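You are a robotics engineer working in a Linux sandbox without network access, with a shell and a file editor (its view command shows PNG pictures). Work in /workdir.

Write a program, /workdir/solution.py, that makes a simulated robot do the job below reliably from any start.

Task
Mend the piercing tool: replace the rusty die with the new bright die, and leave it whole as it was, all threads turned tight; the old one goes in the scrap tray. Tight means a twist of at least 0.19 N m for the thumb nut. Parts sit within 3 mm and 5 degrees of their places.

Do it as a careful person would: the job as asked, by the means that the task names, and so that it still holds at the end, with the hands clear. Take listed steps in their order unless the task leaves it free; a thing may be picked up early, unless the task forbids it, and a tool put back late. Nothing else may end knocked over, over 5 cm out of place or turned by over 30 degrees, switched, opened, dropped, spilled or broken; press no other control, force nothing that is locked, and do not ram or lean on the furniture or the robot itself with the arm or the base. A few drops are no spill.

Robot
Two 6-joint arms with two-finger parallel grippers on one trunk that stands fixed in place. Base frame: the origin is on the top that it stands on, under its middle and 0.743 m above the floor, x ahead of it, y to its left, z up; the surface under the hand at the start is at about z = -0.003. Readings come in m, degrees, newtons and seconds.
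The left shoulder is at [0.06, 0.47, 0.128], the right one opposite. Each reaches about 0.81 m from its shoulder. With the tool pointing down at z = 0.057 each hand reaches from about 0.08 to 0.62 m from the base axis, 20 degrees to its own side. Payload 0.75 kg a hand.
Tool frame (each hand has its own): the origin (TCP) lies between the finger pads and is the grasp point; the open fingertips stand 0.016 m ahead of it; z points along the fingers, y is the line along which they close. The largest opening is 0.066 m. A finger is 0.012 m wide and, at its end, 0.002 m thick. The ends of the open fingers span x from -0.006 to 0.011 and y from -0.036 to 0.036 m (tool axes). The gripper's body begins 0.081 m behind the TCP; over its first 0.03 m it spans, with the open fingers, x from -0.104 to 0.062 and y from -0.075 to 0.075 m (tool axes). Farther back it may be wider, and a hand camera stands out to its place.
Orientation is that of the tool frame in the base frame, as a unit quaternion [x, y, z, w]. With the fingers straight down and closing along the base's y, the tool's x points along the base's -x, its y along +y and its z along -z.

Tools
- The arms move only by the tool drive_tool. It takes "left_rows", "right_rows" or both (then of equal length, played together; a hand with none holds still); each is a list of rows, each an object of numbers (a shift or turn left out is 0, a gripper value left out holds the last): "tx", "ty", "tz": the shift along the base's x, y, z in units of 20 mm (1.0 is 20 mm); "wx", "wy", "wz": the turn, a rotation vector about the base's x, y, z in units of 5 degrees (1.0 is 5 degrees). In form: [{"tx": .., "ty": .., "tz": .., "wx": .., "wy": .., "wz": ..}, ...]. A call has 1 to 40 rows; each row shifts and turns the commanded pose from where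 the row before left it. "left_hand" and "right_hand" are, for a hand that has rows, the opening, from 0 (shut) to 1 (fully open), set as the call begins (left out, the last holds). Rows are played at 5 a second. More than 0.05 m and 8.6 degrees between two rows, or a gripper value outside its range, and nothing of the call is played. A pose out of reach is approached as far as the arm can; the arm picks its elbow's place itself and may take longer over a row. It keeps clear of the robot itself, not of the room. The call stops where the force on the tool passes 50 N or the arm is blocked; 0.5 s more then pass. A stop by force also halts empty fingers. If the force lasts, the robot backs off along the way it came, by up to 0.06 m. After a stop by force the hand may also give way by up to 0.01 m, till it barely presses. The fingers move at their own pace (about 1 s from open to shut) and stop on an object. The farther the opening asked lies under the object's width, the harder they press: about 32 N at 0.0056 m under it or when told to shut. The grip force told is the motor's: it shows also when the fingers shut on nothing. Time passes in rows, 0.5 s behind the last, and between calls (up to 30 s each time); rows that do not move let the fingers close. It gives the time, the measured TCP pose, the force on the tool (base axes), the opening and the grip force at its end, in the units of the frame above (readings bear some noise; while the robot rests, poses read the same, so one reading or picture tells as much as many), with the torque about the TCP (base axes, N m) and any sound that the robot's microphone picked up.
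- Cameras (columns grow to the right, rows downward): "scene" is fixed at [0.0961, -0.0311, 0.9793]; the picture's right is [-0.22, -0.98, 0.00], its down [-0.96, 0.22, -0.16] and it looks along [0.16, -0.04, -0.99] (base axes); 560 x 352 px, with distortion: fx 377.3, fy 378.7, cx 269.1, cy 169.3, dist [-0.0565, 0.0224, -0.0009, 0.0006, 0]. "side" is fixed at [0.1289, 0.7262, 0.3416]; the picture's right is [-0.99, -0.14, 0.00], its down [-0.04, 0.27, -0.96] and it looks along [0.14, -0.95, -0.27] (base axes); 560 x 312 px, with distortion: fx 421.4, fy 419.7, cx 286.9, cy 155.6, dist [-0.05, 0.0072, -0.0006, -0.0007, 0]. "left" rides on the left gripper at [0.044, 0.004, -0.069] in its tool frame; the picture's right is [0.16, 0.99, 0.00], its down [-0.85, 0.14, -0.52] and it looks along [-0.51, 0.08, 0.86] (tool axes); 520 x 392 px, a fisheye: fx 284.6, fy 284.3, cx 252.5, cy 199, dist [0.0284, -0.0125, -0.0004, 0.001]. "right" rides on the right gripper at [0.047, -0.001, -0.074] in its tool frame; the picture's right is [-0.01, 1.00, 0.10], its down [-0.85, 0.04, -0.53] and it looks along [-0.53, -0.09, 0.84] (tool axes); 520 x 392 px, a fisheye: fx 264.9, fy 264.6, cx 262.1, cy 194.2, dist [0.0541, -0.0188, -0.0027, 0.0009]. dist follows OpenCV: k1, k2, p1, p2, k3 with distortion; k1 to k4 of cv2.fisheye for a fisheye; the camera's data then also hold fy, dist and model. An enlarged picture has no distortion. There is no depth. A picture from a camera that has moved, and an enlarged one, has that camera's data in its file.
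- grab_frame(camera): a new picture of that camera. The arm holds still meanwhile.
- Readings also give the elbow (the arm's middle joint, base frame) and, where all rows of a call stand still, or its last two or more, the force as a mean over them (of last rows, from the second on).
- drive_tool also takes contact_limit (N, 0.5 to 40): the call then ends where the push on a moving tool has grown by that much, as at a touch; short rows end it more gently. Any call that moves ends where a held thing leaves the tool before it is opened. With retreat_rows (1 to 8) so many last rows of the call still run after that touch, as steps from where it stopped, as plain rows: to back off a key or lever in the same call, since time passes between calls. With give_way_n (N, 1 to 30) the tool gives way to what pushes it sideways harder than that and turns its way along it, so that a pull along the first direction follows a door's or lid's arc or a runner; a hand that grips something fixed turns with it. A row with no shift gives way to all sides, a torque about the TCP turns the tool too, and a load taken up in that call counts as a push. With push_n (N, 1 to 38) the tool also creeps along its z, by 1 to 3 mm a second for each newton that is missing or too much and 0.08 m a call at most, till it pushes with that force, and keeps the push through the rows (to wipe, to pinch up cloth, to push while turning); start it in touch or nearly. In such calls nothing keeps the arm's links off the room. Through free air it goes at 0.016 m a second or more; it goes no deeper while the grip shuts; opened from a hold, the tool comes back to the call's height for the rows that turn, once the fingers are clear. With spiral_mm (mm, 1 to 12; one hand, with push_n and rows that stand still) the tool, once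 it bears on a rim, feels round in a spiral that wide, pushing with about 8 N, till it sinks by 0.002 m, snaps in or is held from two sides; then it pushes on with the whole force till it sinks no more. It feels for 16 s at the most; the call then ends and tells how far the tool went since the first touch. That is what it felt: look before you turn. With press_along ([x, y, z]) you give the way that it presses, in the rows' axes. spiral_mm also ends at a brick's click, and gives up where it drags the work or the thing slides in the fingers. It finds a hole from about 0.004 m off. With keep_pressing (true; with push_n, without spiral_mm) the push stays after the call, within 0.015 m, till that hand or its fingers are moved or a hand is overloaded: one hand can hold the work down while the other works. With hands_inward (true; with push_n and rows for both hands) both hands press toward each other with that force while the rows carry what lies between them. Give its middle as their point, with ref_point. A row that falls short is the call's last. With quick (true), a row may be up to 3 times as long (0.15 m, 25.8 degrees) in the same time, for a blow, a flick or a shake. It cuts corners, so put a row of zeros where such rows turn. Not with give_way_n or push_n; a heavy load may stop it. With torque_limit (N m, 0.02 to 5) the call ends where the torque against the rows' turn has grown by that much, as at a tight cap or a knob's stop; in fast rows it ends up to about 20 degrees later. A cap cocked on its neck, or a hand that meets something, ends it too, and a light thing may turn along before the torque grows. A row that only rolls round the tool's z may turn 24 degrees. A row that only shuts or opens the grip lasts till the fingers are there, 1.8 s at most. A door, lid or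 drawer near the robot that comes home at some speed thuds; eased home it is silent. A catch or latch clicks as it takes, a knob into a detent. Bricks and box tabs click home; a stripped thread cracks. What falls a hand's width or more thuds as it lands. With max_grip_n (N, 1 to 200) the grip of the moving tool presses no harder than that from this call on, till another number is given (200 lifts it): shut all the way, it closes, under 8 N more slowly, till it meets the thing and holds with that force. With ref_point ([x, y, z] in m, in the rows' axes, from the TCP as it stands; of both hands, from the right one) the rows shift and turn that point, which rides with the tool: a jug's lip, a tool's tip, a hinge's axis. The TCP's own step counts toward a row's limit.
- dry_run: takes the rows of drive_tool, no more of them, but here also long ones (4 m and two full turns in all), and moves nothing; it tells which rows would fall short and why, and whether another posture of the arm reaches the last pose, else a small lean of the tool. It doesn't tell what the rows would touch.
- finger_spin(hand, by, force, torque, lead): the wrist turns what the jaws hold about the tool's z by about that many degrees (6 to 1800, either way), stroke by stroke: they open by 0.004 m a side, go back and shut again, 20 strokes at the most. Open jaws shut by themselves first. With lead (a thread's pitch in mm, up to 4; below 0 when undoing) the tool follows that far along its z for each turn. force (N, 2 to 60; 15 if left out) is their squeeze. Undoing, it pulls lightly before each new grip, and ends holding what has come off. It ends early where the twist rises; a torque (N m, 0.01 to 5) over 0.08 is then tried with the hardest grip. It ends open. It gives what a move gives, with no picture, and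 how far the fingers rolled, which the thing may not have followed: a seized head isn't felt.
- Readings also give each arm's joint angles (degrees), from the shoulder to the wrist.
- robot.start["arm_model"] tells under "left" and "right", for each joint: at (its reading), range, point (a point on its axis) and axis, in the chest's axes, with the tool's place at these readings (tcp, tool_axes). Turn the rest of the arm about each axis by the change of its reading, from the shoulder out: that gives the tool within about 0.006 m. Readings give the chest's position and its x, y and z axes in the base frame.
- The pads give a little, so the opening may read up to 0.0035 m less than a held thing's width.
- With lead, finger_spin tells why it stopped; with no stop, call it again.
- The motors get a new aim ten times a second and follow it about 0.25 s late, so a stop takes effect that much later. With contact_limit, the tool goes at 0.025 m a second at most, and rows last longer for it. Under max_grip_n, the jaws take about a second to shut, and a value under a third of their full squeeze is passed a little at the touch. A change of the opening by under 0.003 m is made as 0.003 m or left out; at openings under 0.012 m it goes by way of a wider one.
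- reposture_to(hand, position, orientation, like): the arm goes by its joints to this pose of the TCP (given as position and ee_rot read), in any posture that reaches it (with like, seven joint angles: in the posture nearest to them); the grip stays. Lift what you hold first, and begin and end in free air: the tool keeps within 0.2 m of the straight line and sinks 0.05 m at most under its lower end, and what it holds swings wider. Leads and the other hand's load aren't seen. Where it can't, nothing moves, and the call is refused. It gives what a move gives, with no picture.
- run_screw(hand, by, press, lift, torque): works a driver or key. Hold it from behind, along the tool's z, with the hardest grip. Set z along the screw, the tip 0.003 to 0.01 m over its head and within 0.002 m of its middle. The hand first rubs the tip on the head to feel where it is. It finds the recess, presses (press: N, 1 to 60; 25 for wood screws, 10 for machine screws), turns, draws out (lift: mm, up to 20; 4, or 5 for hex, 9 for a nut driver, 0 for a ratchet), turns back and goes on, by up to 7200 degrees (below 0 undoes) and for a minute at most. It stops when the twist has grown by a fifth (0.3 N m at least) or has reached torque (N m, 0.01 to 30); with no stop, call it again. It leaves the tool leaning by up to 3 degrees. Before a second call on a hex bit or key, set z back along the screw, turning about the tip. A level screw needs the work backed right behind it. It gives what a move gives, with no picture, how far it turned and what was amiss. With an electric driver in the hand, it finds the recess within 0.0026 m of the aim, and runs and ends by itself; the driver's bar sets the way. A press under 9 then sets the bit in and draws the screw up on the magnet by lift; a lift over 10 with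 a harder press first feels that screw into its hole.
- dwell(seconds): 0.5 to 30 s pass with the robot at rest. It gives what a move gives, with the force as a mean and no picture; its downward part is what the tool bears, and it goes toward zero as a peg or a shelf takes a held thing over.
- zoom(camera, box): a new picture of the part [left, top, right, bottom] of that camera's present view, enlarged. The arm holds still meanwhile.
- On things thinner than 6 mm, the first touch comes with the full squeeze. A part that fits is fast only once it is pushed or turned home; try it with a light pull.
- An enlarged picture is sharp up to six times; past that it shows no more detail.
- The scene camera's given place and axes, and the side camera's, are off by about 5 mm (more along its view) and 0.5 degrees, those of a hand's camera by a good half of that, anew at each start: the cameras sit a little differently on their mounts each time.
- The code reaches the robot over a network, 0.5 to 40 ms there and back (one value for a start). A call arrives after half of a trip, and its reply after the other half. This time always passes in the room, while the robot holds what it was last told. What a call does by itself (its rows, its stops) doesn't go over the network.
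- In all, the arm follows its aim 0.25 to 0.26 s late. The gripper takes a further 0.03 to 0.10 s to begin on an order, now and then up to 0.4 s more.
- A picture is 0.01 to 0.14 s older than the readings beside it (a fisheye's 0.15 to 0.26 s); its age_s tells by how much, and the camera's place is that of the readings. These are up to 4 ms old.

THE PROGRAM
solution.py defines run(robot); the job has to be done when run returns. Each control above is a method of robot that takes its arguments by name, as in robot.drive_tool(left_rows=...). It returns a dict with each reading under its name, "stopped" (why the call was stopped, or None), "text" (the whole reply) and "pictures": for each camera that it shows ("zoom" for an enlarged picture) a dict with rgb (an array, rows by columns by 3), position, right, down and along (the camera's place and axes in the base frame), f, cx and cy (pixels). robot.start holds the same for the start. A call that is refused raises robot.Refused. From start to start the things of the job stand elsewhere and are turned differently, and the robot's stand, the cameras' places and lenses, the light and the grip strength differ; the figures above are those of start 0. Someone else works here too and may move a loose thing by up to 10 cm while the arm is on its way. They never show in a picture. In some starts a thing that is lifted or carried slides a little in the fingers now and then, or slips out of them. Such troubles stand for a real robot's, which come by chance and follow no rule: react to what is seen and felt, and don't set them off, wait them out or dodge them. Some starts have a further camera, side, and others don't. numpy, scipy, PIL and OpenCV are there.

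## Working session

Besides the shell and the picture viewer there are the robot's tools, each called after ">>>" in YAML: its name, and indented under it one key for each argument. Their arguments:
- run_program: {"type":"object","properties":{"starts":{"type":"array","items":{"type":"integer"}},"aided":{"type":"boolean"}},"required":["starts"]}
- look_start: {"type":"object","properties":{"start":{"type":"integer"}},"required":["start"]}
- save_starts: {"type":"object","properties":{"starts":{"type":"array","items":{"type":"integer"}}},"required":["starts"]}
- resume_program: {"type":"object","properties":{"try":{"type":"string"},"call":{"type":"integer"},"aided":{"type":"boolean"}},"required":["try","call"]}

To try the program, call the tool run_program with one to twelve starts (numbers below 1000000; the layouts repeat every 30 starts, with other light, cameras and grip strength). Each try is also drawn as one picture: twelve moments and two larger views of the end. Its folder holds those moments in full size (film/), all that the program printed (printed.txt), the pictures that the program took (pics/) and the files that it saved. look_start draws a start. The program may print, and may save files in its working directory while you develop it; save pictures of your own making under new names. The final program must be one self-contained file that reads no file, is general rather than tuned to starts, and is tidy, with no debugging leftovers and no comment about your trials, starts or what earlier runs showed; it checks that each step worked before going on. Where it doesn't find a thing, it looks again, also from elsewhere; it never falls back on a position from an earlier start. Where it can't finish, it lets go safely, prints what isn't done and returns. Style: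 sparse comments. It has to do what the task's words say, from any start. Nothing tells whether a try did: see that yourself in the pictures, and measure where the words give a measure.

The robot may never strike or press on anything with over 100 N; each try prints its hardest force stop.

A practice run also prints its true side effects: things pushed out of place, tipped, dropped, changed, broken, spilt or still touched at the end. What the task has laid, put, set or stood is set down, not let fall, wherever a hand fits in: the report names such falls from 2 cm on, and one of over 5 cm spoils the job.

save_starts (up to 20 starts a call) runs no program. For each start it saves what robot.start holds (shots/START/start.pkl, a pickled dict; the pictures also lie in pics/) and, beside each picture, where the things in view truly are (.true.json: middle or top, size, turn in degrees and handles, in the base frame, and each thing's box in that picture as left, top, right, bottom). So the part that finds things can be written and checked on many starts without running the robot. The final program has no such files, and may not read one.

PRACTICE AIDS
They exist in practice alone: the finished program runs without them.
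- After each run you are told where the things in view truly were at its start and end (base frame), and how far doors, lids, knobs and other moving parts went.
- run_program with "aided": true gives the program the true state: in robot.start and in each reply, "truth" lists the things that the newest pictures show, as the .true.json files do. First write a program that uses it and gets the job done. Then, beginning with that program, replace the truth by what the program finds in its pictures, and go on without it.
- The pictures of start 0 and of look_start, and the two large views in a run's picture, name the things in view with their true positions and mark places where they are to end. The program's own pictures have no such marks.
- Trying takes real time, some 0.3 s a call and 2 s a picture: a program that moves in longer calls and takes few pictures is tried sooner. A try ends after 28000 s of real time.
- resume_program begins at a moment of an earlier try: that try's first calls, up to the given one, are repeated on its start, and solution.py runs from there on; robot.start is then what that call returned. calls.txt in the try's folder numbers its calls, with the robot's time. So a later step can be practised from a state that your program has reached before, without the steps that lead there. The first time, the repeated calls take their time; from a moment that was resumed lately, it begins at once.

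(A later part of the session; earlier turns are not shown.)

```bash
cd /workdir && ls && wc -l dev/*.py && cat build.sh && cat dev/a_geom.py dev/b_vision.py
```

```text
__pycache__
build.sh
dev
dev_020
ed.py
fr.py
log.txt
m1.png
mont.py
moves.txt
mv.py
pics
rep.py
rep2.py
runs
shots
solution.py
start0
summ.py
   88 dev/a_geom.py
  309 dev/b_vision.py
   36 dev/ba.py
  162 dev/c_parts.py
  196 dev/d_arm.py
   13 dev/dbg.py
  673 dev/e_job.py
   19 dev/t10.py
   13 dev/t11.py
   13 dev/t12.py
   12 dev/t13.py
   29 dev/t5.py
   40 dev/t6.py
   14 dev/t7.py
   18 dev/t8.py
   29 dev/t9.py
   15 dev/z_drop.py
  100 dev/z_log.py
 1779 total
#!/bin/bash
cd /workdir/dev; cat a_geom.py b_vision.py c_parts.py d_arm.py e_job.py "$@" > ../solution.py; python3 -m py_compile ../solution.py
"""Mend the piercing tool: swap its rusty die for the bright one and rebuild it."""
from contextlib import suppress
from itertools import combinations, product

import cv2
import numpy as np
from scipy.spatial import ConvexHull
from scipy.spatial.transform import Rotation

MM = 1e-3
DEG = np.pi / 180
UP = np.array([0.0, 0.0, 1.0])
DOWN = np.diag([-1.0, 1.0, -1.0])


class Trouble(Exception):
    """A step that did not work out."""


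# ---------------------------------------------------------------- geometry

def rot(vector):
    return Rotation.from_rotvec(vector).as_matrix()


def rotvec(matrix):
    return Rotation.from_matrix(matrix[:3, :3]).as_rotvec()


def pose(turn=None, place=(0, 0, 0)):
    T = np.eye(4)
    T[:3, :3] = np.eye(3) if turn is None else turn[:3, :3]
    T[:3, 3] = place
    return T


def flat(place, yaw=0.0):
    return pose(rot(UP * yaw), place)


def shift(x=0.0, y=0.0, z=0.0):
    return pose(place=(x, y, z))


def spin(angle):
    return pose(rot(UP * angle))


def lean(angle):
    return pose(rot((0, angle, 0)))


def inv(T):
    return pose(T[:3, :3].T, -T[:3, :3].T @ T[:3, 3])


def carry(T, points):
    return np.asarray(points) @ T[:3, :3].T + T[:3, 3]


def yaw_of(T):
    return np.arctan2(-T[0, 1], T[1, 1])


def tilt_of(T):
    return np.arccos(min(1.0, abs(T[2, 2])))


def wrap(angle, period=2 * np.pi):
    return (angle + period / 2) % period - period / 2


def norm(v):
    return np.linalg.norm(v, axis=-1)


def unit(v):
    return v / (norm(v)[..., None] + 1e-12)


def gap(A, B):
    """Shift and turn, in base axes, that lead from pose B to pose A."""
    return np.r_[A[:3, 3] - B[:3, 3], rotvec(A[:3, :3] @ B[:3, :3].T)]


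def moved(T, step):
    return pose(rot(step[3:6]) @ T[:3, :3], T[:3, 3] + step[:3])


# ---------------------------------------------------------------- pictures

class View:
    """A picture with its lens and the camera's pose."""

    def __init__(self, data):
        self.rgb = np.asarray(data["rgb"])
        self.height, self.width = self.rgb.shape[:2]
        axes = np.column_stack([data["right"], data["down"], data["along"]])
        self.pose = pose(rot(rotvec(axes)), data["position"])
        self.focal = np.array([data["f"], data.get("fy", data["f"])], float)
        self.centre = np.array([data["cx"], data["cy"]], float)
        self.model, self.dist = data.get("model"), data.get("dist")
        self.tone = cv2.GaussianBlur(np.sqrt(self.rgb.astype(np.float32) + 4), (0, 0), 0.7)
        self.cover = Shape()
        self.maps = {}

    @property
    def eye(self):
        return self.pose[:3, 3]

    def depth(self, points):
        return (points - self.eye) @ self.pose[:3, 2]

    def project(self, points):
        local = (points - self.eye) @ self.pose[:3, :3]
        plane = local[..., :2] / np.maximum(local[..., 2:], 1e-4)
        r = norm(plane)[..., None] + 1e-9
        if self.model == "fisheye":
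            t = np.arctan(r)
            plane = plane * t / r * (1 + sum(k * t ** (2 * i + 2) for i, k in enumerate(self.dist)))
        elif self.dist is not None:
            r = np.minimum(r, 1.3)
            plane = plane * (1 + self.dist[0] * r ** 2 + self.dist[1] * r ** 4)
        return plane * self.focal + self.centre

    def rays(self, pixels):
        plane = (np.asarray(pixels, float) - self.centre) / self.focal
        return unit(np.concatenate([plane, np.ones_like(plane[..., :1])], -1)) @ self.pose[:3, :3].T

    def on_level(self, pixels, z):
        rays = self.rays(pixels)
        return self.eye + rays * ((z - self.eye[2]) / np.minimum(rays[..., 2:], -1e-3))

    def shows(self, pixels, margin=2):
        return np.all((pixels > margin) & (pixels < np.array([self.width, self.height]) - 1 - margin), -1)

    def edge_maps(self, cell):
        """Edge strength in eight directions, on a coarse grid."""
        if cell not in self.maps:
            dx, dy = (cv2.Sobel(self.tone, -1, *order, scale=0.25) for order in ((1, 0), (0, 1)))
            doubled = ((dx + 1j * dy) ** 2).mean(2)
            strength, angle = abs(doubled) / (abs(doubled) + 0.6 ** 2), np.angle(doubled)
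            maps = []
            for k in range(8):
                layer = (strength * np.maximum(np.cos(angle - k * np.pi / 4), 0) ** 3).astype(np.float32)
                layer = cv2.dilate(layer, np.ones((cell | 1, cell | 1)))[::cell, ::cell]
                maps.append(np.pad(0.5 * (layer + cv2.dilate(layer, np.ones((3, 3)))), 1))
            self.maps[cell] = np.array(maps)
        return self.maps[cell]

    def saturation(self, points):
        colour = np.median(sample(self.rgb.astype(np.float32), self.project(points)), 0)
        return 1 - colour.min() / (colour.max() + 1e-6)

    def patches(self, colour, z):
        """Convex outlines, on the level z, of the areas that have this colour."""
        smooth = cv2.GaussianBlur(self.rgb.astype(np.float32), (0, 0), 0.8)
        hue, saturation, value = cv2.split(cv2.cvtColor(smooth, cv2.COLOR_RGB2HSV))
        if colour == "bright":
            window = int(np.clip(0.1 * self.focal[0] / (self.eye[2] - z), 15, 201)) | 1
            ground = cv2.medianBlur(value.astype(np.uint8), window)
            masks = [(saturation < 0.35) & (value > ratio * ground) for ratio in (1.22, 1.1, 1.45)]
        else:
            middle, spread, floors = HUES[colour]
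            masks = [(abs(wrap(hue - middle, 360)) < spread) & (saturation > least) & (value > 25) for least in floors]
        patches = []
        for mask in masks:
            mask = cv2.morphologyEx(mask.astype(np.uint8), cv2.MORPH_OPEN, np.ones((3, 3)))
            contours = cv2.findContours(mask, cv2.RETR_LIST, cv2.CHAIN_APPROX_SIMPLE)[0]
            outer = [Patch(self.on_level(c[:, 0], z)) for c in contours if cv2.contourArea(c, True) < -12]
            patches += [new for new in outer if not any(new.resembles(old) for old in patches)]
        return patches


HUES = {"red": (358, 12, (0.45,)), "rust": (20, 9, (0.38, 0.25)), "brass": (51, 19, (0.28, 0.16, 0.45)),
        "blue": (220, 20, (0.45, 0.3))}


class Patch:
    def __init__(self, points):
        contour = (points[:, :2] / MM).astype(np.float32)
        self.outline = cv2.convexHull(contour)[:, 0]
        centre, sides, angle = cv2.minAreaRect(self.outline)
        self.fill = cv2.contourArea(contour) / (sides[0] * sides[1] + 1)
        self.pose = flat(np.r_[centre, 0] * MM + UP * points[0, 2], angle * DEG)
        self.centre, self.sides = self.pose[:3, 3], np.array(sides) * MM

    def resembles(self, other):
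        return norm(self.centre - other.centre) + abs(self.sides.sum() - other.sides.sum()) / 4 < 6 * MM

    def innermost(self):
        grid = carry(self.pose, np.array(list(product(range(-30, 31, 5), range(-30, 31, 5), [0]))) * MM)
        return max(grid, key=lambda point: self.inset(point) - 0.2 * norm(point - self.centre))

    def inset(self, point):
        return cv2.pointPolygonTest(self.outline, (float(point[0] / MM), float(point[1] / MM)), True) * MM


def sample(image, pixels):
    grid = np.clip(pixels, -1e4, 1e4).astype(np.float32).reshape(len(pixels), -1, 2)
    values = cv2.remap(image, grid, None, cv2.INTER_LINEAR, borderMode=cv2.BORDER_REPLICATE)
    return values.reshape(pixels.shape[:-1] + image.shape[2:])


# ---------------------------------------------------------------- part models

STEP, DARK, GROOVE = range(3)


class Shape:
    """Edge samples and convex solids of a rigid part.

    A DARK edge is darker on the side that its `across` vector points to.
    """

    def __init__(self):
        self.points, self.along, self.across = (np.zeros((0, 3)) for _ in range(3))
        self.kinds = np.zeros(0, int)
        self.solids = []

    def add(self, points, along, across, kinds):
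        self.points = np.vstack([self.points, points])
        self.along = np.vstack([self.along, np.broadcast_to(along, points.shape)])
        self.across = np.vstack([self.across, np.broadcast_to(across, points.shape)])
        self.kinds = np.r_[self.kinds, np.broadcast_to(kinds, len(points))]

    def line(self, a, b, kind=STEP, pitch=2.0):
        a, b = np.array(a, float), np.array(b, float)
        count = max(2, int(norm(b - a) / pitch))
        steps = np.linspace(0, 1, count + 2)[1:-1, None]
        self.add(a + steps * (b - a), unit(b - a), np.cross(unit(b - a), UP), kind)

    def outline(self, corners, z, kind=STEP, pitch=2.0):
        for a, b in zip(corners, np.roll(corners, -1, 0)):
            self.line((*a, z), (*b, z), kind, pitch)

    def ring(self, centre, radius, kind=STEP, hole=False, count=20):
        out = np.c_[circle((0, 0), 1, count), np.zeros(count)]
        self.add(np.array(centre) + radius * out, np.cross(UP, out), -out if hole else out, kind)

    def prism(self, corners, low, high):
        sides = unit(np.roll(corners, -1, 0) - corners)
        normals = np.c_[sides[:, 1], -sides[:, 0], np.zeros(len(sides))]
        offsets = np.sum(normals[:, :2] * corners, 1)
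        self.solids.append((np.vstack([normals, UP, -UP]), np.r_[offsets, high, -low]))

    def at(self, T, scale=1.0):
        out, R = Shape(), T[:3, :3]
        out.add(carry(T, self.points * scale), self.along @ R.T, self.across @ R.T, self.kinds)
        out.solids = [(n @ R.T, d * scale + n @ R.T @ T[:3, 3]) for n, d in self.solids]
        return out

    def bulk(self):
        out = Shape()
        out.solids = self.solids
        return out

    def __add__(self, other):
        out = self.at(np.eye(4))
        out.add(other.points, other.along, other.across, other.kinds)
        out.solids = self.solids + other.solids
        return out

    def hides(self, eye, points):
        rays = unit(eye - points)
        hidden = np.zeros(len(points), bool)
        for normals, offsets in self.solids:
            room = offsets - 0.15 * MM - points @ normals.T
            rate = rays @ normals.T
            reach = room / np.where(abs(rate) < 1e-9, 1e-9, rate)
            enter = np.where(rate <= -1e-9, reach, 0).max(1)
            leave = np.where(rate > -1e-9, reach, np.inf).min(1)
            hidden |= np.maximum(enter, 0) < np.minimum(leave, norm(eye - points))
        return hidden

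    def room(self, points):
        """Roughly the least distance between the points and the solids."""
        return min(((points @ normals.T - offsets).max(1).min() for normals, offsets in self.solids), default=1.0)


def circle(centre, radius, count=12):
    angles = np.arange(count) * 2 * np.pi / count
    return np.array(centre) + radius * np.c_[np.cos(angles), np.sin(angles)]


def rectangle(x0, x1, y0, y1):
    return np.array([(x0, y0), (x1, y0), (x1, y1), (x0, y1)], float)


# ---------------------------------------------------------------- fitting models to pictures

class Edges:
    """The edges that a picture shows across each visible sample of a shape."""

    def __init__(self, view, shape, reach):
        pixels = view.project(shape.points)
        seen = view.shows(pixels, 4) & (view.depth(shape.points) > 0.02)
        seen[seen] = ~shape.hides(view.eye, shape.points[seen])
        self.index = np.flatnonzero(seen)
        self.points, self.pixels, self.kinds = shape.points[seen], pixels[seen], shape.kinds[seen]
        if len(self.index) < 8:
            raise Trouble("the part is out of sight")
        along = unit(view.project(self.points + 0.1 * MM * shape.along[seen]) - self.pixels)
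        across = view.project(self.points + 0.1 * MM * shape.across[seen]) - self.pixels
        normals = along[:, ::-1] * (1, -1)
        self.normals = normals * np.where(np.sum(normals * across, 1) < 0, -1, 1)[:, None]
        steps = np.arange(-reach - 4, reach + 4.1, 0.5)
        spots = self.pixels[:, None] + steps[None, :, None] * self.normals[:, None]
        tone = np.mean([sample(view.tone, spots + k * along[:, None]) for k in (-1.5, 0, 1.5)], 0)
        grey = tone.mean(2)
        slope = np.roll(tone, -2, 1) - np.roll(tone, 2, 1)
        trough = np.minimum(np.roll(grey, 6, 1), np.roll(grey, -6, 1)) - grey
        response = np.choose(self.kinds[:, None], [norm(slope) / 3 ** 0.5, -slope.mean(2), trough])
        before, here, after = response[:, 7:-9], response[:, 8:-8], response[:, 9:-7]
        peak = (here > before) & (here >= after) & (here > 0.15)
        self.offsets = steps[8:-8] + np.where(peak, 0.25 * (after - before) / (2 * here - before - after + 1e-6), 0)
        self.strength = np.where(peak, here ** 2 / (here ** 2 + 0.5 ** 2) * (1 + here / 4), 0)

    def match(self, expected, blur):
        """Soft choice of an edge near each expected offset, and its weight."""
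        weights = self.strength * np.exp(-0.5 * ((self.offsets - expected[:, None]) / blur) ** 2)
        total = weights.sum(1)
        return (weights * self.offsets).sum(1) / (total + 1e-9), total / (total + 0.3)


class Fit:
    """Moves a shape from a guessed pose until its edges lie on those of the picture.

    `freedom` holds the expected errors: three shifts and turns in the shape's axes, and the size.
    """

    def __init__(self, view, shape, guess, freedom, reach):
        freedom = np.r_[freedom, np.zeros(7 - len(freedom))]
        middle = shape.points.mean(0)
        x = np.zeros(7)

        def placed(x):
            step = x * freedom
            return guess @ pose(rot(step[3:6]), middle + step[:3]) @ shift(*-middle), 1 + step[6]

        def offsets(x):
            T, size = placed(x)
            pixels = view.project(carry(T, shape.points[edges.index] * size))
            return np.sum((pixels - edges.pixels) * edges.normals, 1)

        for span, blurs in ((reach, np.geomspace(reach / 2, 2, 7)), (5, (2, 1.5, 1.2, 1, 0.8, 0.8))):
            edges = Edges(view, shape.at(*placed(x)) + view.cover, span)
            slopes = np.column_stack([offsets(x + 0.01 * e) - offsets(x) for e in np.eye(7)]) / 0.01
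            for blur in blurs:
                now = offsets(x)
                found, weights = edges.match(now, blur)
                weighted = slopes.T * weights / (2 * blur) ** 2
                information = weighted @ slopes + np.eye(7)
                x += np.linalg.solve(information, weighted @ (found - now) - x)
        self.pose, self.size = placed(x)
        self.edges, self.weights = edges, weights
        self.share = np.sum(weights > 0.4) / max(len(weights), 40)


def slide(view, shape, guess, span):
    """Shifts a guess on its level, by `span` at most, to where most of its edges meet edges."""
    edges = Edges(view, shape.at(guess) + view.cover, 0)
    cell = int(np.clip(np.ptp(edges.pixels, axis=0).max() / 60, 2, 7))
    maps = view.edge_maps(cell)
    middle = edges.points.mean(0)
    cells = min(40, int(span * view.focal[0] / view.depth(middle) / cell) + 1)
    steps = np.arange(-cells, cells + 1)
    columns, rows = np.round(edges.pixels / cell).astype(int).T[:, :, None] + 1 + steps
    layers = np.round(np.arctan2(*edges.normals.T[::-1]) * 8 / np.pi).astype(int) % 8
    scores = maps[layers[:, None, None], rows.clip(0, maps.shape[1] - 1)[:, None],
                  columns.clip(0, maps.shape[2] - 1)[:, :, None]].mean(0)
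    best = steps[list(np.unravel_index(scores.argmax(), scores.shape))] * cell
    place = view.on_level(view.project(middle) + best, middle[2])
    return scores.max(), shift(*place - middle) @ guess, 3 * cell


def match(view, shape, guesses, freedom, span):
    """The best fit of a shape near any of the guessed poses, or None if it is out of sight."""
    guesses, slid, fits = list(guesses), [], []
    for guess in guesses:
        with suppress(Trouble):
            slid.append(slide(view, shape, guess, span))
    for _, guess, reach in [(0, guesses[0], 10)] + sorted(slid, key=lambda s: -s[0])[:8 + len(slid) // 40]:
        with suppress(Trouble):
            fits.append(Fit(view, shape, guess, freedom, reach))
    return max(fits, key=lambda fit: fit.share + fit.weights.mean(), default=None)


def best_fit(fits, enough):
    """Goes through ever wider searches until one fits well enough; a later one has to be clearly better."""
    best = None
    for fit in filter(None, fits):
        if best is None or fit.share > best.share + 0.03:
            best = fit
        if best.share > enough:
            break
    return best
```

```bash
cd /workdir && cat dev/c_parts.py
```

```text
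# ---------------------------------------------------------------- the tool and the hand

# Proportions in mm for a plate 108 mm long; the true size is measured.
# The tool's frame has its origin on the bench under the die, x along the plate, y toward the pillars.
DECK, POCKET_FLOOR, PLATE_SEAT, NUT_SEAT, STUD_TOP, PILLAR_TOP = 22.4, 16.9, 35.45, 46.6, 53.1, 61.4
STUDS = (-40.0, 40.0)
PITCH = 1.25


def base_shape():
    shape = Shape()
    deck = rectangle(-79.15, 79.15, -41.9, 65.15)
    shape.outline(deck, DECK, pitch=4)
    shape.prism(deck, 0, DECK)
    shape.outline(rectangle(-24.6, 24.6, -18.1, 18.1), DECK)
    for side in (-1, 1):
        shape.line((side * 24.1, -42, DECK), (side * 24.1, -18, DECK), GROOVE, 1.2)
        shape.line((side * 24.1, 18, DECK), (side * 24.1, 65.1, DECK), GROOVE, 1.5)
        pillar, bolt = (side * 61.4, 50.2), (side * 93, 9.3)
        shape.ring((*pillar, PILLAR_TOP), 6.1, DARK)
        shape.ring((*pillar, 28), 10.25)
        shape.prism(circle(pillar, 7.7), DECK, 60)
        shape.prism(circle(pillar, 10.2), DECK, 28)
        lug = rectangle(*sorted((side * 70, side * 103.8)), -6.9, 25.5)
        shape.outline(lug, 6.5, pitch=3)
        shape.prism(lug, 0, 6.5)
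        shape.ring((*bolt, 7.9), 8.2, DARK)
        shape.prism(circle(bolt, 6.5), 6.5, 13)
    for x in STUDS:
        shape.ring((x, 0, STUD_TOP), 2.77, DARK)
        shape.prism(circle((x, 0), 9.3), DECK, PLATE_SEAT)
        shape.prism(circle((x, 0), 3.7), PLATE_SEAT, STUD_TOP - 1)
    return shape


def plate_shape():
    shape, height = Shape(), NUT_SEAT - PLATE_SEAT
    outline = rectangle(-54, 54, -14.85, 14.85)
    shape.outline(outline, height)
    shape.outline(outline, 0)
    shape.prism(outline, 0, height)
    for x in STUDS:
        shape.ring((np.sign(x) * 8.38, 0, height), 2.5, DARK, hole=True, count=16)
        shape.ring((x, 0, height), 4.3, hole=True)
    return shape


def nut_shape():
    shape = Shape()
    knurl = circle((0, 0), 1, 64) * np.tile((1, 0.965), 32)[:, None]
    for radius, z in ((12.1, 15.79), (13.02, 14.8), (13.02, 6.5)):
        shape.outline(knurl * radius, z)
    for corner in knurl * 13.02:
        shape.line((*corner, 7), (*corner, 14), pitch=3)
    shape.ring((0, 0, 15.79), 3.97, DARK, hole=True, count=61)
    shape.ring((0, 0, 0), 3.97, DARK, hole=True, count=40)
    shape.ring((0, 0, 0), 8.3, count=60)
    shape.prism(circle((0, 0), 12.55, 24), 6.5, 14.8)
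    shape.prism(circle((0, 0), 8.3), 0, 6.5)
    return shape


def die_shape():
    shape = Shape()
    outline = np.array([(-14.6, -16.7), (23.2, -16.7), (23.2, 16.7), (-23.2, 16.7), (-23.2, -8.1)])
    face = outline - [(-0.2, -0.5), (0.5, -0.5), (0.5, 0.5), (-0.5, 0.5), (-0.5, -0.2)]
    shape.outline(face, 18.4, pitch=3)
    shape.outline(outline, 17.88)
    shape.outline(outline, 0, pitch=3)
    for corner in outline:
        shape.line((*corner, 0), (*corner, 17.88), pitch=3)
    shape.prism(outline, 0, 17.85)
    for x in (-8.34, 8.34):
        shape.ring((x, 0, 18.4), 2.25, DARK, hole=True, count=24)
    return shape


TIP = 16 * MM
PAD = 5 * MM
BODY = np.array([(x, y * (90 - 0.58 * abs(x)), -81) for x in np.linspace(-104, 62, 11) for y in np.linspace(-1, 1, 9)]) * MM


def finger_edges(opening):
    shape = Shape()
    for side in (-1, 1):
        for a, b in (((-1.6, 0, 16), (8.4, 0, 16)), ((-1.6, 0, 16), (-6.5, 0, -14)),
                     ((8.3, 2.95, 15), (14.2, 15.4, -14))):
            a, b, inside = (np.array([a, b, (4, 0, -5)]) * MM + (0, opening / 2, 0)) * (1, side, 1)
            shape.add(np.linspace(a, b, 20)[1:-1], unit(b - a), unit(inside - (a + b) / 2), DARK)
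    return shape


def finger_points(opening):
    """Points along the four long edges of each finger."""
    tip = [(x, y, 16.5) for x in (-3, 9.5) for y in (-0.5, 3.5)]
    root = [(x, y, -50) for x in (-15, 25) for y in (-0.5, 36)]
    finger = np.linspace(tip, root, 14).reshape(-1, 3) * MM + (0, opening / 2, 0)
    return np.array([finger, finger * (1, -1, 1)])


def finger_bulk(opening):
    shape = Shape()
    for finger in finger_points(opening):
        planes = ConvexHull(finger).equations
        shape.solids.append((planes[:, :3], -planes[:, 3]))
    return shape


class Part:
    """A loose part: where it is (None while that is unknown) and where it belongs."""

    def __init__(self, name, shape, colour, period, grip_height, seat, lead_in):
        self.name, self.shape, self.colour, self.period = name, shape, colour, period
        self.grip_height, self.seat, self.lead_in = grip_height, seat, lead_in
        self.size = np.ptp(shape.points, axis=0)
        self.middle = UP * self.size[2] / 2
        self.round = period < 90 * DEG
        self.pose = seat
        self.spots = []

    @property
    def upright(self):
        return self.pose[2, 2] > np.cos(35 * DEG)

    def drift(self, before):
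        """The motion from an earlier pose to the present one, without a round part's turn about its axis."""
        return self.pose @ inv(before @ spin(self.round * yaw_of(inv(before) @ self.pose)))

    def turned(self, T, turn):
        return T @ shift(*self.middle) @ turn @ shift(*-self.middle)

    def all_ways(self, T):
        count = int(self.period / ((2 if self.round else 6) * DEG))
        return [T @ spin(self.period * k / count) for k in range(count)]

    def attitudes(self, fallen):
        """The ways in which the part may be turned as it lies."""
        if not fallen:
            return self.all_ways(np.eye(4))
        tilts = np.arange(1, 8) * 22.5 * DEG
        sides = [spin(k * 90 * DEG) for k in range(4 if self.period > np.pi else 2)]
        return self.all_ways(lean(np.pi)) + [spin(yaw * DEG) @ lean(tilt) @ side
                                             for yaw, tilt, side in product(range(0, 360, 9), tilts, sides)]

    def widths(self, yaw):
        """The level directions in which fingers can close on the part, and its width along each."""
        T = self.pose
        if self.round:
            T = T @ spin(np.arctan2(T[2, 1], T[2, 0]) if tilt_of(T) > 10 * DEG else yaw - yaw_of(T))
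            ways = [(np.r_[way, 0], self.size[0]) for way in circle((0, 0), 1)]
        else:
            ways = zip(np.r_[np.eye(3), -np.eye(3)], np.tile(self.size, 2))
        return [(T[:3, :3] @ way, width, way[1]) for way, width in ways if abs(T[2, :3] @ way) < 0.5]

    def sits(self, height=2 * MM):
        if self.pose is None:
            return False
        miss = inv(self.seat) @ self.pose
        askew = 0 if self.round else abs(wrap(yaw_of(miss), self.period))
        return norm(miss[:2, 3]) < 2.5 * MM and abs(miss[2, 3]) < height and max(askew, tilt_of(miss)) < 3 * DEG
```

```bash
cd /workdir && cat dev/d_arm.py
```

```text
# ---------------------------------------------------------------- the arm

JOINTS = [0, 1, 3, 4, 5, 6]
FRICTION = np.array([0.30, 0.55, 0.40, 0.17, 0.12, 0.25]) * DEG
ROW_UNITS = np.array([0.02] * 3 + [5 * DEG] * 3)
FULL_OPENING = 66 * MM


class Arm:
    """One arm. Poses are true ones: `error` leads from the motors' reading to the true pose."""

    def __init__(self, robot, side):
        self.robot, self.side, self.reply = robot, side, robot.start
        model, chest = robot.start["arm_model"][side], np.array(robot.start["chest position"])
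        self.home_angles = np.array(model["at"])[JOINTS] * DEG
        self.limits = np.array(model["range"])[JOINTS] * DEG
        self.pivots = np.array(model["point"])[JOINTS] + chest
        self.axes = unit(np.array(model["axis"])[JOINTS])
        self.home = pose(rot(rotvec(np.array(model["tool_axes"]).T)), model["tcp"] + chest)
        self.shoulder = self.pivots[1]
        self.error = np.zeros(6)
        self.aim = self.read
        if tilt_of(self.read) < 5 * DEG:
            self.aim = flat(self.read[:3, 3], yaw_of(self.read)) @ pose(DOWN)
        self.sag = self.inverse(self.aim) - self.inverse(self.read)
        self.still = False

    def value(self, name):
        return np.array(self.reply[f"{self.side}_{name}"], float)

    @property
    def read(self):
        return pose(Rotation.from_quat(self.value("ee_rot")).as_matrix(), self.value("position"))

    @property
    def pose(self):
        return moved(self.read, self.error)

    @property
    def opening(self):
        return float(self.value("gripper_width"))

    @property
    def upthrust(self):
        return self.value("wrist_force")[2]

    @property
    def angles(self):
        return self.value("joint angles")[JOINTS] * DEG

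    def bearing(self, place):
        return np.arctan2(*(place - self.shoulder)[1::-1])

    def forward(self, angles):
        T, axes, pivots = np.eye(4), [], []
        for axis, pivot, R in zip(self.axes, self.pivots, rot(self.axes * (angles - self.home_angles)[:, None])):
            axes.append(T[:3, :3] @ axis)
            pivots.append(carry(T, pivot))
            T = T @ pose(R, pivot - R @ pivot)
        T = T @ self.home
        return T, np.hstack([np.cross(axes, T[:3, 3] - pivots), axes]).T

    def inverse(self, target):
        bearing = self.bearing(target[:3, 3])
        angles = np.array([bearing, 0.3, 1.0, 0, 1.5, wrap(bearing - yaw_of(target))])
        for _ in range(30):
            T, jacobian = self.forward(angles)
            step = np.linalg.solve(jacobian.T @ jacobian + 1e-6 * np.eye(6), jacobian.T @ gap(target, T))
            angles += step * min(1.0, 0.4 / (abs(step).max() + 1e-12))
            if abs(step).max() < 1e-4:
                break
        return wrap(angles)

    def spans(self, target):
        """Whether the joints' ranges allow this pose with some to spare."""
        goal = moved(target, -self.error)
        angles = self.inverse(goal)
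        spare = np.array([4, 4, 35, 4, 3, 4]) * DEG, np.array([4, 4, 4, 4, 3, 4]) * DEG
        within = np.all((angles > self.limits[:, 0] + spare[0]) & (angles < self.limits[:, 1] - spare[1]))
        return within and norm(gap(goal, self.forward(angles)[0])) < 1e-3

    def path(self, start, end, pace, turn=8 * DEG):
        """Steps along a straight line, turning the way round that the wrist allows."""
        change = self.inverse(end) - self.inverse(start)
        swing = change[0] - change[5]
        rest = rotvec(inv(spin(swing) @ start) @ end)
        way = end[:3, 3] - start[:3, 3]
        count = int(max(norm(way) / pace, (abs(swing) + norm(rest)) / turn)) + 1
        poses = [pose(spin(swing * t) @ start @ pose(rot(rest * t)), start[:3, 3] + way * t)
                 for t in np.linspace(0, 1, count + 1)]
        return [gap(b, a) for a, b in zip(poses, poses[1:])]

    def rows(self, steps):
        names = ("tx", "ty", "tz", "wx", "wy", "wz")
        return {f"{self.side}_rows": [dict(zip(names, map(float, step / ROW_UNITS))) for step in steps]}

    def passes(self, route):
        """Whether the arm gets through these poses without meeting the robot itself."""
        aims = [self.aim] + [moved(T, -self.error) for T in route]
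        steps = [step for a, b in zip(aims, aims[1:]) for step in self.path(a, b, 0.1, 30 * DEG)]
        return "fall short" not in self.robot.dry_run(**self.rows(steps))["text"]

    def send(self, steps, opening=None, **options):
        if opening is not None:
            options[f"{self.side}_hand"] = float(min(1.0, opening / FULL_OPENING))
        for first in range(0, len(steps), 40):
            self.reply = self.robot.drive_tool(**self.rows(steps[first:first + 40]), **options)
            for step in steps[first:first + 40]:
                self.aim = moved(self.aim, step)
            self.still = not np.any(steps)
            lag = gap(self.aim, self.read)
            if self.reply["stopped"] or norm(lag[:3]) > 0.05 or norm(lag[3:]) > 15 * DEG:
                self.aim = self.forward(self.inverse(self.read) + self.sag)[0]
                raise Trouble(f"a move ended early ({self.reply['stopped']})")

    def wait(self, **options):
        self.send([np.zeros(6)], **options)

    def shut(self):
        self.wait(opening=0, max_grip_n=200)
        for _ in range(3):
            before = self.opening
            self.wait()
            if before - self.opening < 0.3 * MM:
                break

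    def roll(self, angle):
        count = int(abs(angle) / (20 * DEG)) + 1
        self.send([np.r_[0, 0, 0, self.aim[:3, 2] * angle / count]] * count)

    def roll_to(self, angle):
        self.roll(angle - self.angles[5])

    def move(self, target, free=True, pace=0.03, **options):
        """One straight move, aimed beyond the joints' sag and friction; a free one also measures the sag."""
        goal = moved(target, -self.error)
        before, wanted = self.inverse(self.read), self.inverse(goal)
        if norm(gap(goal, self.forward(wanted)[0])) > 1e-3 or abs(wanted[5]) > self.limits[5, 1]:
            raise Trouble("a pose is out of reach")
        aimed = wanted + self.sag + FRICTION * np.clip((wanted - before) / (0.08 * DEG), -1, 1)
        self.send(self.path(self.aim, self.forward(aimed)[0], pace), **options)
        if free:
            after = self.inverse(self.read)
            lag, travel = aimed - after, after - before
            seen = np.where(abs(travel) > 0.1 * DEG, lag - FRICTION * np.sign(travel),
                            np.clip(self.sag, lag - 0.8 * FRICTION, lag + 0.8 * FRICTION))
            self.sag += np.where(abs(travel) > 3 * DEG, 0.9, 0.5) * (np.clip(seen, -4 * DEG, 4 * DEG) - self.sag)

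    def settle(self, target, side=0.5 * MM, height=1 * MM, turn=0.7 * DEG):
        """Repeats the move until the hand rests at the target; the bounds widen as tries go by."""
        for attempt in range(24):
            miss, ease = gap(target, self.pose), max(1, attempt / 8)
            if norm(miss[:2]) < side * ease and abs(miss[2]) < height * ease and norm(miss[3:]) < turn * ease:
                return
            if attempt > 3 and norm(miss[:3]) > 6 * MM + side:
                break
            self.move(target, pace=0.015)
        raise Trouble("the hand does not get to its place")

    def lower(self, target, beyond=4 * MM, push=7):
        """Goes down in small steps until something bears the hand; tells the height left over the target."""
        give = 8 * MM * max(1, norm((target[:3, 3] - self.shoulder)[:2]) / 0.36)
        left, unloaded = self.pose[2, 3] - target[2, 3], [0]
        for z in np.arange(left - 2 * MM, -beyond - give, -2 * MM):
            self.move(shift(z=z) @ target, free=False)
            before, left = left, self.pose[2, 3] - target[2, 3]
            if before - left > 0.8 * MM:
                unloaded.append(self.upthrust)
            elif self.upthrust - np.median(unloaded) > push or left - z > give:
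                break
        return left

    def work_in(self, target):
        """Lowers the hand, rubbing to and fro wherever it catches; tells whether it got down."""
        left, depth = self.lower(target), 3 * MM
        for k in range(14):
            if left < 1.5 * MM:
                break
            aside = (1 + k / 12) * MM * np.array([np.cos(k * 155 * DEG), np.sin(k * 155 * DEG)])
            turn = spin((k % 3 - 1) * 0.7 * DEG)
            self.move(shift(*aside, left - depth) @ target @ turn, free=False, pace=1.5 * MM)
            depth = np.clip(depth + (4 - self.upthrust) * 0.1 * MM, 2 * MM, 6 * MM)
            if self.pose[2, 3] - target[2, 3] < left - 0.7 * MM:
                left = self.lower(target)
        return left < 2 * MM

    def lift(self, height):
        """Draws the hand straight up, harder if it lags; tells how far it rose."""
        start = self.pose
        for z in (min(3 * MM, height / 2), *height + np.arange(4) * 3 * MM):
            self.move(shift(z=z) @ start, free=False, pace=6 * MM)
            if z >= height and self.pose[2, 3] - start[2, 3] > height - 3 * MM:
                break
        return self.pose[2, 3] - start[2, 3]
```

```bash
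cd /workdir && sed -n 1,345p dev/e_job.py
```

```text
# ---------------------------------------------------------------- seeing the bench

BENCH = -4 * MM
TRAY_RIM, TRAY_FLOOR = 29 * MM, 4 * MM
WORK_AREA = np.array([(-0.08, -0.6, BENCH), (0.56, 0.36, BENCH)])
REST = {"left": pose(DOWN, (0.25, 0.45, 0.28)), "right": pose(DOWN, (0.27, -0.47, 0.28))}
HAND_FIELD = np.array([(80, 0, 20), (0, 70, 20), (0, -70, 20), (-30, 0, 20)]) * MM
LOOSE = (4 * MM,) * 3 + (4 * DEG,) * 3


def box_round(points, margin):
    return np.vstack([points + margin * step for step in np.r_[np.eye(3)[:2], -np.eye(3)[:2]]])


def on_bench(point):
    return np.all((point[:2] > WORK_AREA[0, :2]) & (point[:2] < WORK_AREA[1, :2]))


class Bench:
    """What the cameras have shown of the tool, its parts and the tray."""

    def __init__(self, robot, arm):
        self.robot, self.arm = robot, arm
        self.lenses = {name: View(robot.start["pictures"][name]) for name in ("scene", arm.side)}
        self.mount = inv(arm.read) @ self.lenses[arm.side].pose
        self.tool = self.tray = self.held = self.in_hand = None
        self.unit, self.base, self.parts = MM, Shape(), []

    def at(self, x, y, z, yaw=0.0):
        return self.tool @ flat(np.array([x, y, z]) * self.unit, yaw * DEG)

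    def zoom(self, camera, points):
        lens = self.lenses[camera]
        pixels = lens.project(points)
        size = np.array([lens.width, lens.height])
        low = np.clip(pixels.min(0), 0, size - 30)
        high = np.clip(pixels.max(0), low + 30, size)
        return View(self.robot.zoom(camera=camera, box=[int(v) for v in (*low, *high)])["pictures"]["zoom"])

    def scene_view(self, points=None):
        corners = np.array(list(product(*WORK_AREA.T)))
        return self.zoom("scene", corners if points is None else points)

    def hand_view(self, points=None):
        arm = self.arm
        if not arm.still:
            arm.wait()
        self.lenses[arm.side].pose = arm.pose @ self.mount
        view = self.zoom(arm.side, carry(arm.pose, HAND_FIELD) if points is None else points)
        view.pose = arm.pose @ self.mount
        view.cover = finger_bulk(arm.opening).at(arm.pose)
        return view

    def solids(self, but=None):
        shape = self.base.at(self.tool).bulk()
        for part in self.parts:
            if part is not but and part is not self.held and part.pose is not None:
                shape += part.shape.bulk().at(part.pose)
        return shape

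    def tray_walls(self):
        walls = Shape()
        if self.tray is None:
            return walls
        x, y = self.tray.sides / 2
        for side in (-1, 1):
            walls.prism(rectangle(*sorted((side * x, side * (x - 6 * MM))), -y, y), -TRAY_RIM, 2 * MM)
            walls.prism(rectangle(-x, x, *sorted((side * y, side * (y - 6 * MM)))), -TRAY_RIM, 2 * MM)
        return walls.at(self.tray.pose)

    def ground(self, point, but):
        """The height of what stands on the bench at this point."""
        solids = self.solids(but)
        heights = BENCH + np.arange(70) * MM
        return next((z for z in heights[::-1] if solids.room(np.array([[*point[:2], z]])) < 0), BENCH)

    def lookouts(self, nearby=False):
        """Brings the arm into position for one look after the other; yields the camera to use."""
        arm = self.arm

        def visit(reach, bearing):
            station = flat(arm.shoulder * (1, 1, 0), bearing) @ pose(DOWN, (reach, 0, 0.16))
            if arm.spans(station) and arm.passes([station]):
                arm.move(station, opening=None if self.held else FULL_OPENING)
                yield self.hand_view

        if arm.pose[2, 3] < 0.12:
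            arm.move(shift(z=0.125 - arm.pose[2, 3]) @ arm.pose)
        if nearby:
            here = arm.pose[:3, 3]
            yield from visit(np.clip(norm((here - arm.shoulder)[:2]), 0.2, 0.5), arm.bearing(here))
        arm.move(REST[arm.side] if self.held is None else shift(z=-0.16) @ REST[arm.side])
        yield self.scene_view
        for reach, bearing in ((0.3, 5), (0.3, 45), (0.45, 40), (0.48, 68), (0.3, 85), (0.2, 50)):
            yield from visit(reach, bearing * DEG)

    def find_tool(self, camera):
        model = base_shape() + plate_shape().at(shift(z=PLATE_SEAT)) + die_shape().bulk().at(shift(z=POCKET_FLOOR))
        for x in STUDS:
            model += nut_shape().bulk().at(shift(x, 0, NUT_SEAT + 1))
        nuts = [patch.centre for patch in camera().patches("brass", BENCH + 63 * MM)
                if on_bench(patch.centre) and 14 * MM < patch.sides.min() and patch.sides.max() < 45 * MM]
        pairs = [(a, b) for a, b in combinations(nuts, 2) if 72 * MM < norm(a - b) < 96 * MM]
        for a, b in sorted(pairs, key=lambda pair: pair[0][0] + pair[1][0])[:3]:
            size = norm(a - b) / np.ptp(STUDS)
            guess = flat(((a + b) / 2) * (1, 1, 0) + UP * BENCH, np.arctan2(*(a - b)[1::-1]))
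            view = camera(box_round(np.array([a, b]), 0.085))
            guesses = [guess @ spin(turn * DEG) for turn in (0, 180, -2, 2, 178, 182)]
            fit = match(view, model.at(np.eye(4), size), guesses, (4 * MM, 4 * MM, 0, 0, 0, 2 * DEG, 0.03), 0.012)
            if fit and fit.share > 0.68:
                self.tool, self.unit = fit.pose, size * fit.size
                self.base = base_shape().at(np.eye(4), self.unit)
                return True
        return False

    def find_tray(self, camera):
        trays = [patch for patch in camera().patches("red", BENCH + TRAY_RIM)
                 if on_bench(patch.centre) and 0.06 < patch.sides.min() and patch.sides.max() < 0.24]
        if trays:
            self.tray = min(trays, key=lambda patch: norm(patch.centre - self.tool[:3, 3]))
        return bool(trays)

    def find(self, part, camera):
        part.pose, view = None, camera()
        patches = [patch for patch in view.patches(part.colour, BENCH + part.size[2])
                   if on_bench(patch.centre) and patch.sides.min() > 0.3 * part.size[1]]
        patches.sort(key=lambda patch: norm(np.log(np.sort(patch.sides) / part.size[1::-1])) - patch.fill)
        for patch in patches[:5]:
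            pixel, place = view.project(patch.centre), patch.centre
            for _ in range(3):
                ground = self.ground(place, part)
                place = view.on_level(pixel, ground + 0.7 * part.size[2])
            close = camera(box_round(place[None], 0.6 * part.size[0] + 0.015))
            close.cover += self.solids(part).at(shift(z=-3 * MM))

            def guesses(fallen):
                for T in part.attitudes(fallen):
                    height = -carry(T, part.shape.points - part.middle)[:, 2].min()
                    yield pose(T, view.on_level(pixel, ground + height)) @ shift(*-part.middle)

            freedom = np.array(LOOSE) * (1, 1, 1, 2, 2, 2)
            fit = best_fit((match(close, part.shape, guesses(fallen), freedom, 0.02) for fallen in (0, 1)), 0.97)
            if self.recognises(part, close, fit):
                return True
        return False

    def recognises(self, part, view, fit):
        """Takes a fit as the part's pose unless it is poor or shows the part's twin."""
        if not fit or fit.share < 0.7:
            return False
        middle = carry(fit.pose, part.middle)
        tinted = view.saturation((fit.edges.points + middle) / 2) > 0.3
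        if self.solids(part).room(middle[None]) < -2 * MM or part.colour == ("bright" if tinted else "rust"):
            return False
        part.pose = fit.pose
        return True

    def search(self, name, find, nearby=False):
        if not any(find(camera) for camera in self.lookouts(nearby)):
            raise Trouble(f"the {name} is nowhere to be seen")

    def calibrate(self):
        """Finds from the fingertips how the camera sits on the hand."""
        edges = finger_edges(self.arm.opening)
        view = self.hand_view(box_round(carry(self.arm.pose, edges.points), 5 * MM))
        view.cover = Shape()
        guesses = [self.arm.pose @ shift(z=z * MM) for z in (0, -2, 2, -4, 4, -6, 6, -9, 9)]
        fit = match(view, edges, guesses, (4 * MM,) * 3, 0.01)
        if not fit or fit.share < 0.75:
            raise Trouble("the hand's camera does not show the fingertips")
        self.mount = inv(fit.pose) @ view.pose

    def locate(self):
        """Finds from the tool's base where the hand truly is."""
        view = self.hand_view()
        hand = self.arm.pose
        if self.held:
            view.cover += self.held.shape.bulk().at(hand @ self.in_hand)
        model = self.base + self.solids().at(inv(self.tool))
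        far = (moved(self.tool, (0, 0, z * MM, x * DEG, y * DEG, yaw * DEG)) for z in (0, -12, 12)
               for yaw in (0, -3, 3, -6, 6, -9, 9) for x, y in product((0, -4, 4), repeat=2))
        searches = ([self.tool], np.array(LOOSE) * 0.3, 0.008), (far, LOOSE, 0.04)
        fit = best_fit((match(view, model, *search) for search in searches), 0.75)
        if not fit or fit.share < 0.55:
            raise Trouble("the hand's camera does not show the tool")
        self.arm.error = gap(self.tool @ inv(fit.pose) @ hand, self.arm.read)

    def sight(self, part, span=0.01):
        """Measures the pose of a part near where it is thought to be."""
        guess = self.arm.pose @ self.in_hand if part is self.held else part.pose
        view = self.hand_view(box_round(carry(guess, part.shape.points), span * 0.7))
        view.cover += self.solids(part).at(shift(z=-1 * MM))
        near = part.all_ways(guess) if part.round else [guess @ spin(turn * DEG) for turn in (0, -4, 4)]
        fits = (match(view, part.shape, guesses, LOOSE, span) for guesses in (near, self.wider(part, guess)))
        if not self.recognises(part, view, best_fit(fits, 0.86)):
            return False
        if part is self.held:
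            self.in_hand = inv(self.arm.pose) @ part.pose
        return True

    def wider(self, part, guess):
        closing = guess[:3, :3].T @ self.arm.pose[:3, 1]
        tilts = (0, -6, 6, -13, 13, -22, 22) if part is self.held else (0,)
        for z, tilt in product((0, -4, 4, -8), tilts):
            T = shift(z=z * MM) @ part.turned(guess, pose(rot(closing * tilt * DEG)))
            yield from [T] if part is self.held and not part.round else part.all_ways(T)


# ---------------------------------------------------------------- the job

LEANS = np.array([-45, 37]) * DEG
STROKE = 160 * DEG
COARSE_TURN, FINE_TURN = 10 * DEG, 2 * DEG
TIGHT, TIGHT_ENOUGH = 0.38, 0.24


class Job:
    def __init__(self, robot):
        self.robot = robot
        self.arm = Arm(robot, "right")
        self.bench = Bench(robot, self.arm)
        self.setbacks, self.chance = 0, np.random.default_rng(0)

    def list_parts(self):
        at, size = self.bench.at, self.bench.unit

        def part(name, shape, colour, period, grip_height, x, z, free):
            return Part(name, shape.at(np.eye(4), size), colour, period * DEG, grip_height * size, at(x, 0, z),
                        (free - z) * size)

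        self.nuts = [part(f"{side} thumb nut", nut_shape(), "brass", 11.25, 4.5, x, NUT_SEAT, STUD_TOP)
                     for side, x in zip(("left", "right"), STUDS)]
        self.plate = part("stripper plate", plate_shape(), "blue", 180, 2, 0, PLATE_SEAT, STUD_TOP)
        self.rusty = part("rusty die", die_shape(), "rust", 360, 8, 0, POCKET_FLOOR, DECK)
        self.bright = part("bright die", die_shape(), "bright", 360, 9, 0, POCKET_FLOOR, DECK)
        self.bench.parts = [*self.nuts, self.plate, self.rusty, self.bright]
        for nut, side in zip(self.nuts, np.sign(STUDS)):
            nut.spots = [at(side * x, y, DECK) for x, y in ((33, 48), (-33, 48), (0, 52))]
        self.plate.spots = [at(x, -22, DECK, yaw) for x in (-68, 68) for yaw in (-90, 90)]
        for die in (self.rusty, self.bright):
            die.spots = [at(x, -28, DECK, yaw) for x in (61, -61) for yaw in (0, 180)]

    def survey(self):
        arm, bench = self.arm, self.bench
        Arm(self.robot, "left").move(REST["left"])
        bench.search("piercing tool", bench.find_tool)
        self.list_parts()
        bench.search("bright die", lambda camera: bench.find(self.bright, camera))
        bench.search("scrap tray", bench.find_tray)
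        for yaw in (90, 130, 50):
            arm.move(bench.at(0, 10, 150, yaw) @ pose(DOWN), opening=FULL_OPENING)
            with suppress(Trouble):
                bench.calibrate()
                return bench.locate()
        raise Trouble("the hand's camera does not show the tool")

    # ------------------------------------------------------------ moving about

    def outline(self, opening=None):
        """Points on the fingers and on what they hold, in the hand's frame."""
        points = finger_points(opening or self.arm.opening).reshape(-1, 3)
        held = self.bench.held
        return np.vstack([points, carry(self.bench.in_hand, held.shape.points)]) if held else points

    def route(self, target):
        """Up, and across to over the target, clear of everything on the tool."""
        here = self.arm.pose
        margin = 8 * MM + 0.05 * norm((target - here)[:2, 3])
        top = self.bench.at(0, 0, PILLAR_TOP + 3)[2, 3] + margin
        return [shift(z=max(0, top - carry(T, self.outline())[:, 2].min())) @ T for T in (here, target)]

    def travel(self, target, **options):
        up, over = self.route(target)
        if up[2, 3] > self.arm.pose[2, 3] + 2 * MM:
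            self.arm.move(up, pace=0.012)
        self.arm.move(over, **options)

    def choose(self, options, part):
        """Of (cost, hand pose, opening, ...) options, the best that the arm reaches with room for the hand."""
        obstacles = self.bench.solids(part).at(shift(z=-1.5 * MM)) + self.bench.tray_walls()
        ahead = max(self.bench.at(0, 70, 0)[0, 3], part.pose[0, 3] + 0.02)

        def price(option):
            cost, hand, opening = option[:3]
            fingers, body = carry(hand, finger_points(opening).reshape(-1, 3)), carry(hand, BODY)
            # The leaflet may stand right behind the farthest thing, leaning away.
            leaflet = (ahead + 0.6 * body[:, 2] - body[:, 0]).min()
            cost += max(0, 4 - obstacles.room(fingers) / MM) * 2 + max(0, -leaflet / MM) * 0.2
            cost += 50 * (obstacles.room(carry(hand, self.outline(opening))) < 0)
            cost += 200 * (min(obstacles.room(body), body[:, 2].min() - BENCH) < 8 * MM)
            return cost + self.setbacks * self.chance.random()

        for option in sorted(options, key=price):
            hand = option[1]
            route = self.route(hand) + [shift(z=-6 * MM) @ hand]
            if self.arm.spans(hand) and self.arm.spans(route[1]) and self.arm.passes(route):
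                return option[1:]
        raise Trouble(f"the hand cannot get at the {part.name}")

    # ------------------------------------------------------------ picking and placing

    def suits(self, part, in_hand):
        """Whether a part that is held like this can be put in its seat."""
        if part.round:
            return norm(in_hand[:2, 3]) < 2.5 * MM and tilt_of(in_hand) < 4 * DEG and in_hand[2, 3] < 26 * MM
        hand = part.seat @ inv(in_hand)
        tips = carry(hand, finger_points(part.size[1]).reshape(-1, 3))[:, 2].min()
        return (abs(in_hand[1, 1]) > 0.9 and abs(in_hand[0, 3]) < 15 * MM and tilt_of(in_hand) < 16 * DEG
                and tips > self.bench.at(0, 0, DECK)[2, 3] and self.arm.spans(hand))

    def grips(self, part):
        top, lowest = part.pose[:3, 2], carry(part.pose, part.shape.points)[:, 2].min()
        to_turn = not part.upright and part is not self.rusty
        tilts = LEANS if to_turn else (0,) if part.round else np.array([0, -12, 12, -24, 24]) * DEG
        for (axis, width, facing), tilt, play in product(part.widths(yaw_of(self.bench.tool)), tilts, (6, 3)):
            opening = width + 2 * play * MM
            if opening > FULL_OPENING or (to_turn and (rot(-axis * tilt) @ top)[2] < top[2] + 0.1):
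                continue
            up = top if part.upright else unit(UP - axis * axis[2])
            frame = pose(np.c_[np.cross(axis, up), axis, up], carry(part.pose, UP * (part.grip_height + PAD)))
            hand = frame @ lean(tilt) @ pose(DOWN, (4 * MM * abs(tilt), 0, TIP - PAD))
            hand[2, 3] += max(0, lowest + 1 * MM - carry(hand, finger_points(width))[..., 2].min())
            regrip = not self.suits(part, inv(hand) @ part.pose)
            yield 4 * regrip + 7 * abs(tilt) + 5 * tilt_of(hand) + (play < 6) + 0.75 * facing, hand, opening, width

    def over_tool(self):
        return norm(carry(inv(self.bench.tool), self.arm.pose[:3, 3])[:2]) < 0.085

    def take(self, part):
        arm, bench = self.arm, self.bench
        if part.pose is None:
            bench.search(part.name, lambda camera: bench.find(part, camera), nearby=True)
        for _ in range(3):
            expected = part.pose
            hand, opening, width = self.choose(self.grips(part), part)
            self.travel(hand, opening=opening)
            if self.over_tool():
                bench.locate()
            self.sight(part, 0.02)
            planned, hand = hand, part.drift(expected) @ hand
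            if norm(gap(hand, planned) * (1, 1, 1, 0.03, 0.03, 0.03)) < 7 * MM:
                break
        else:
```

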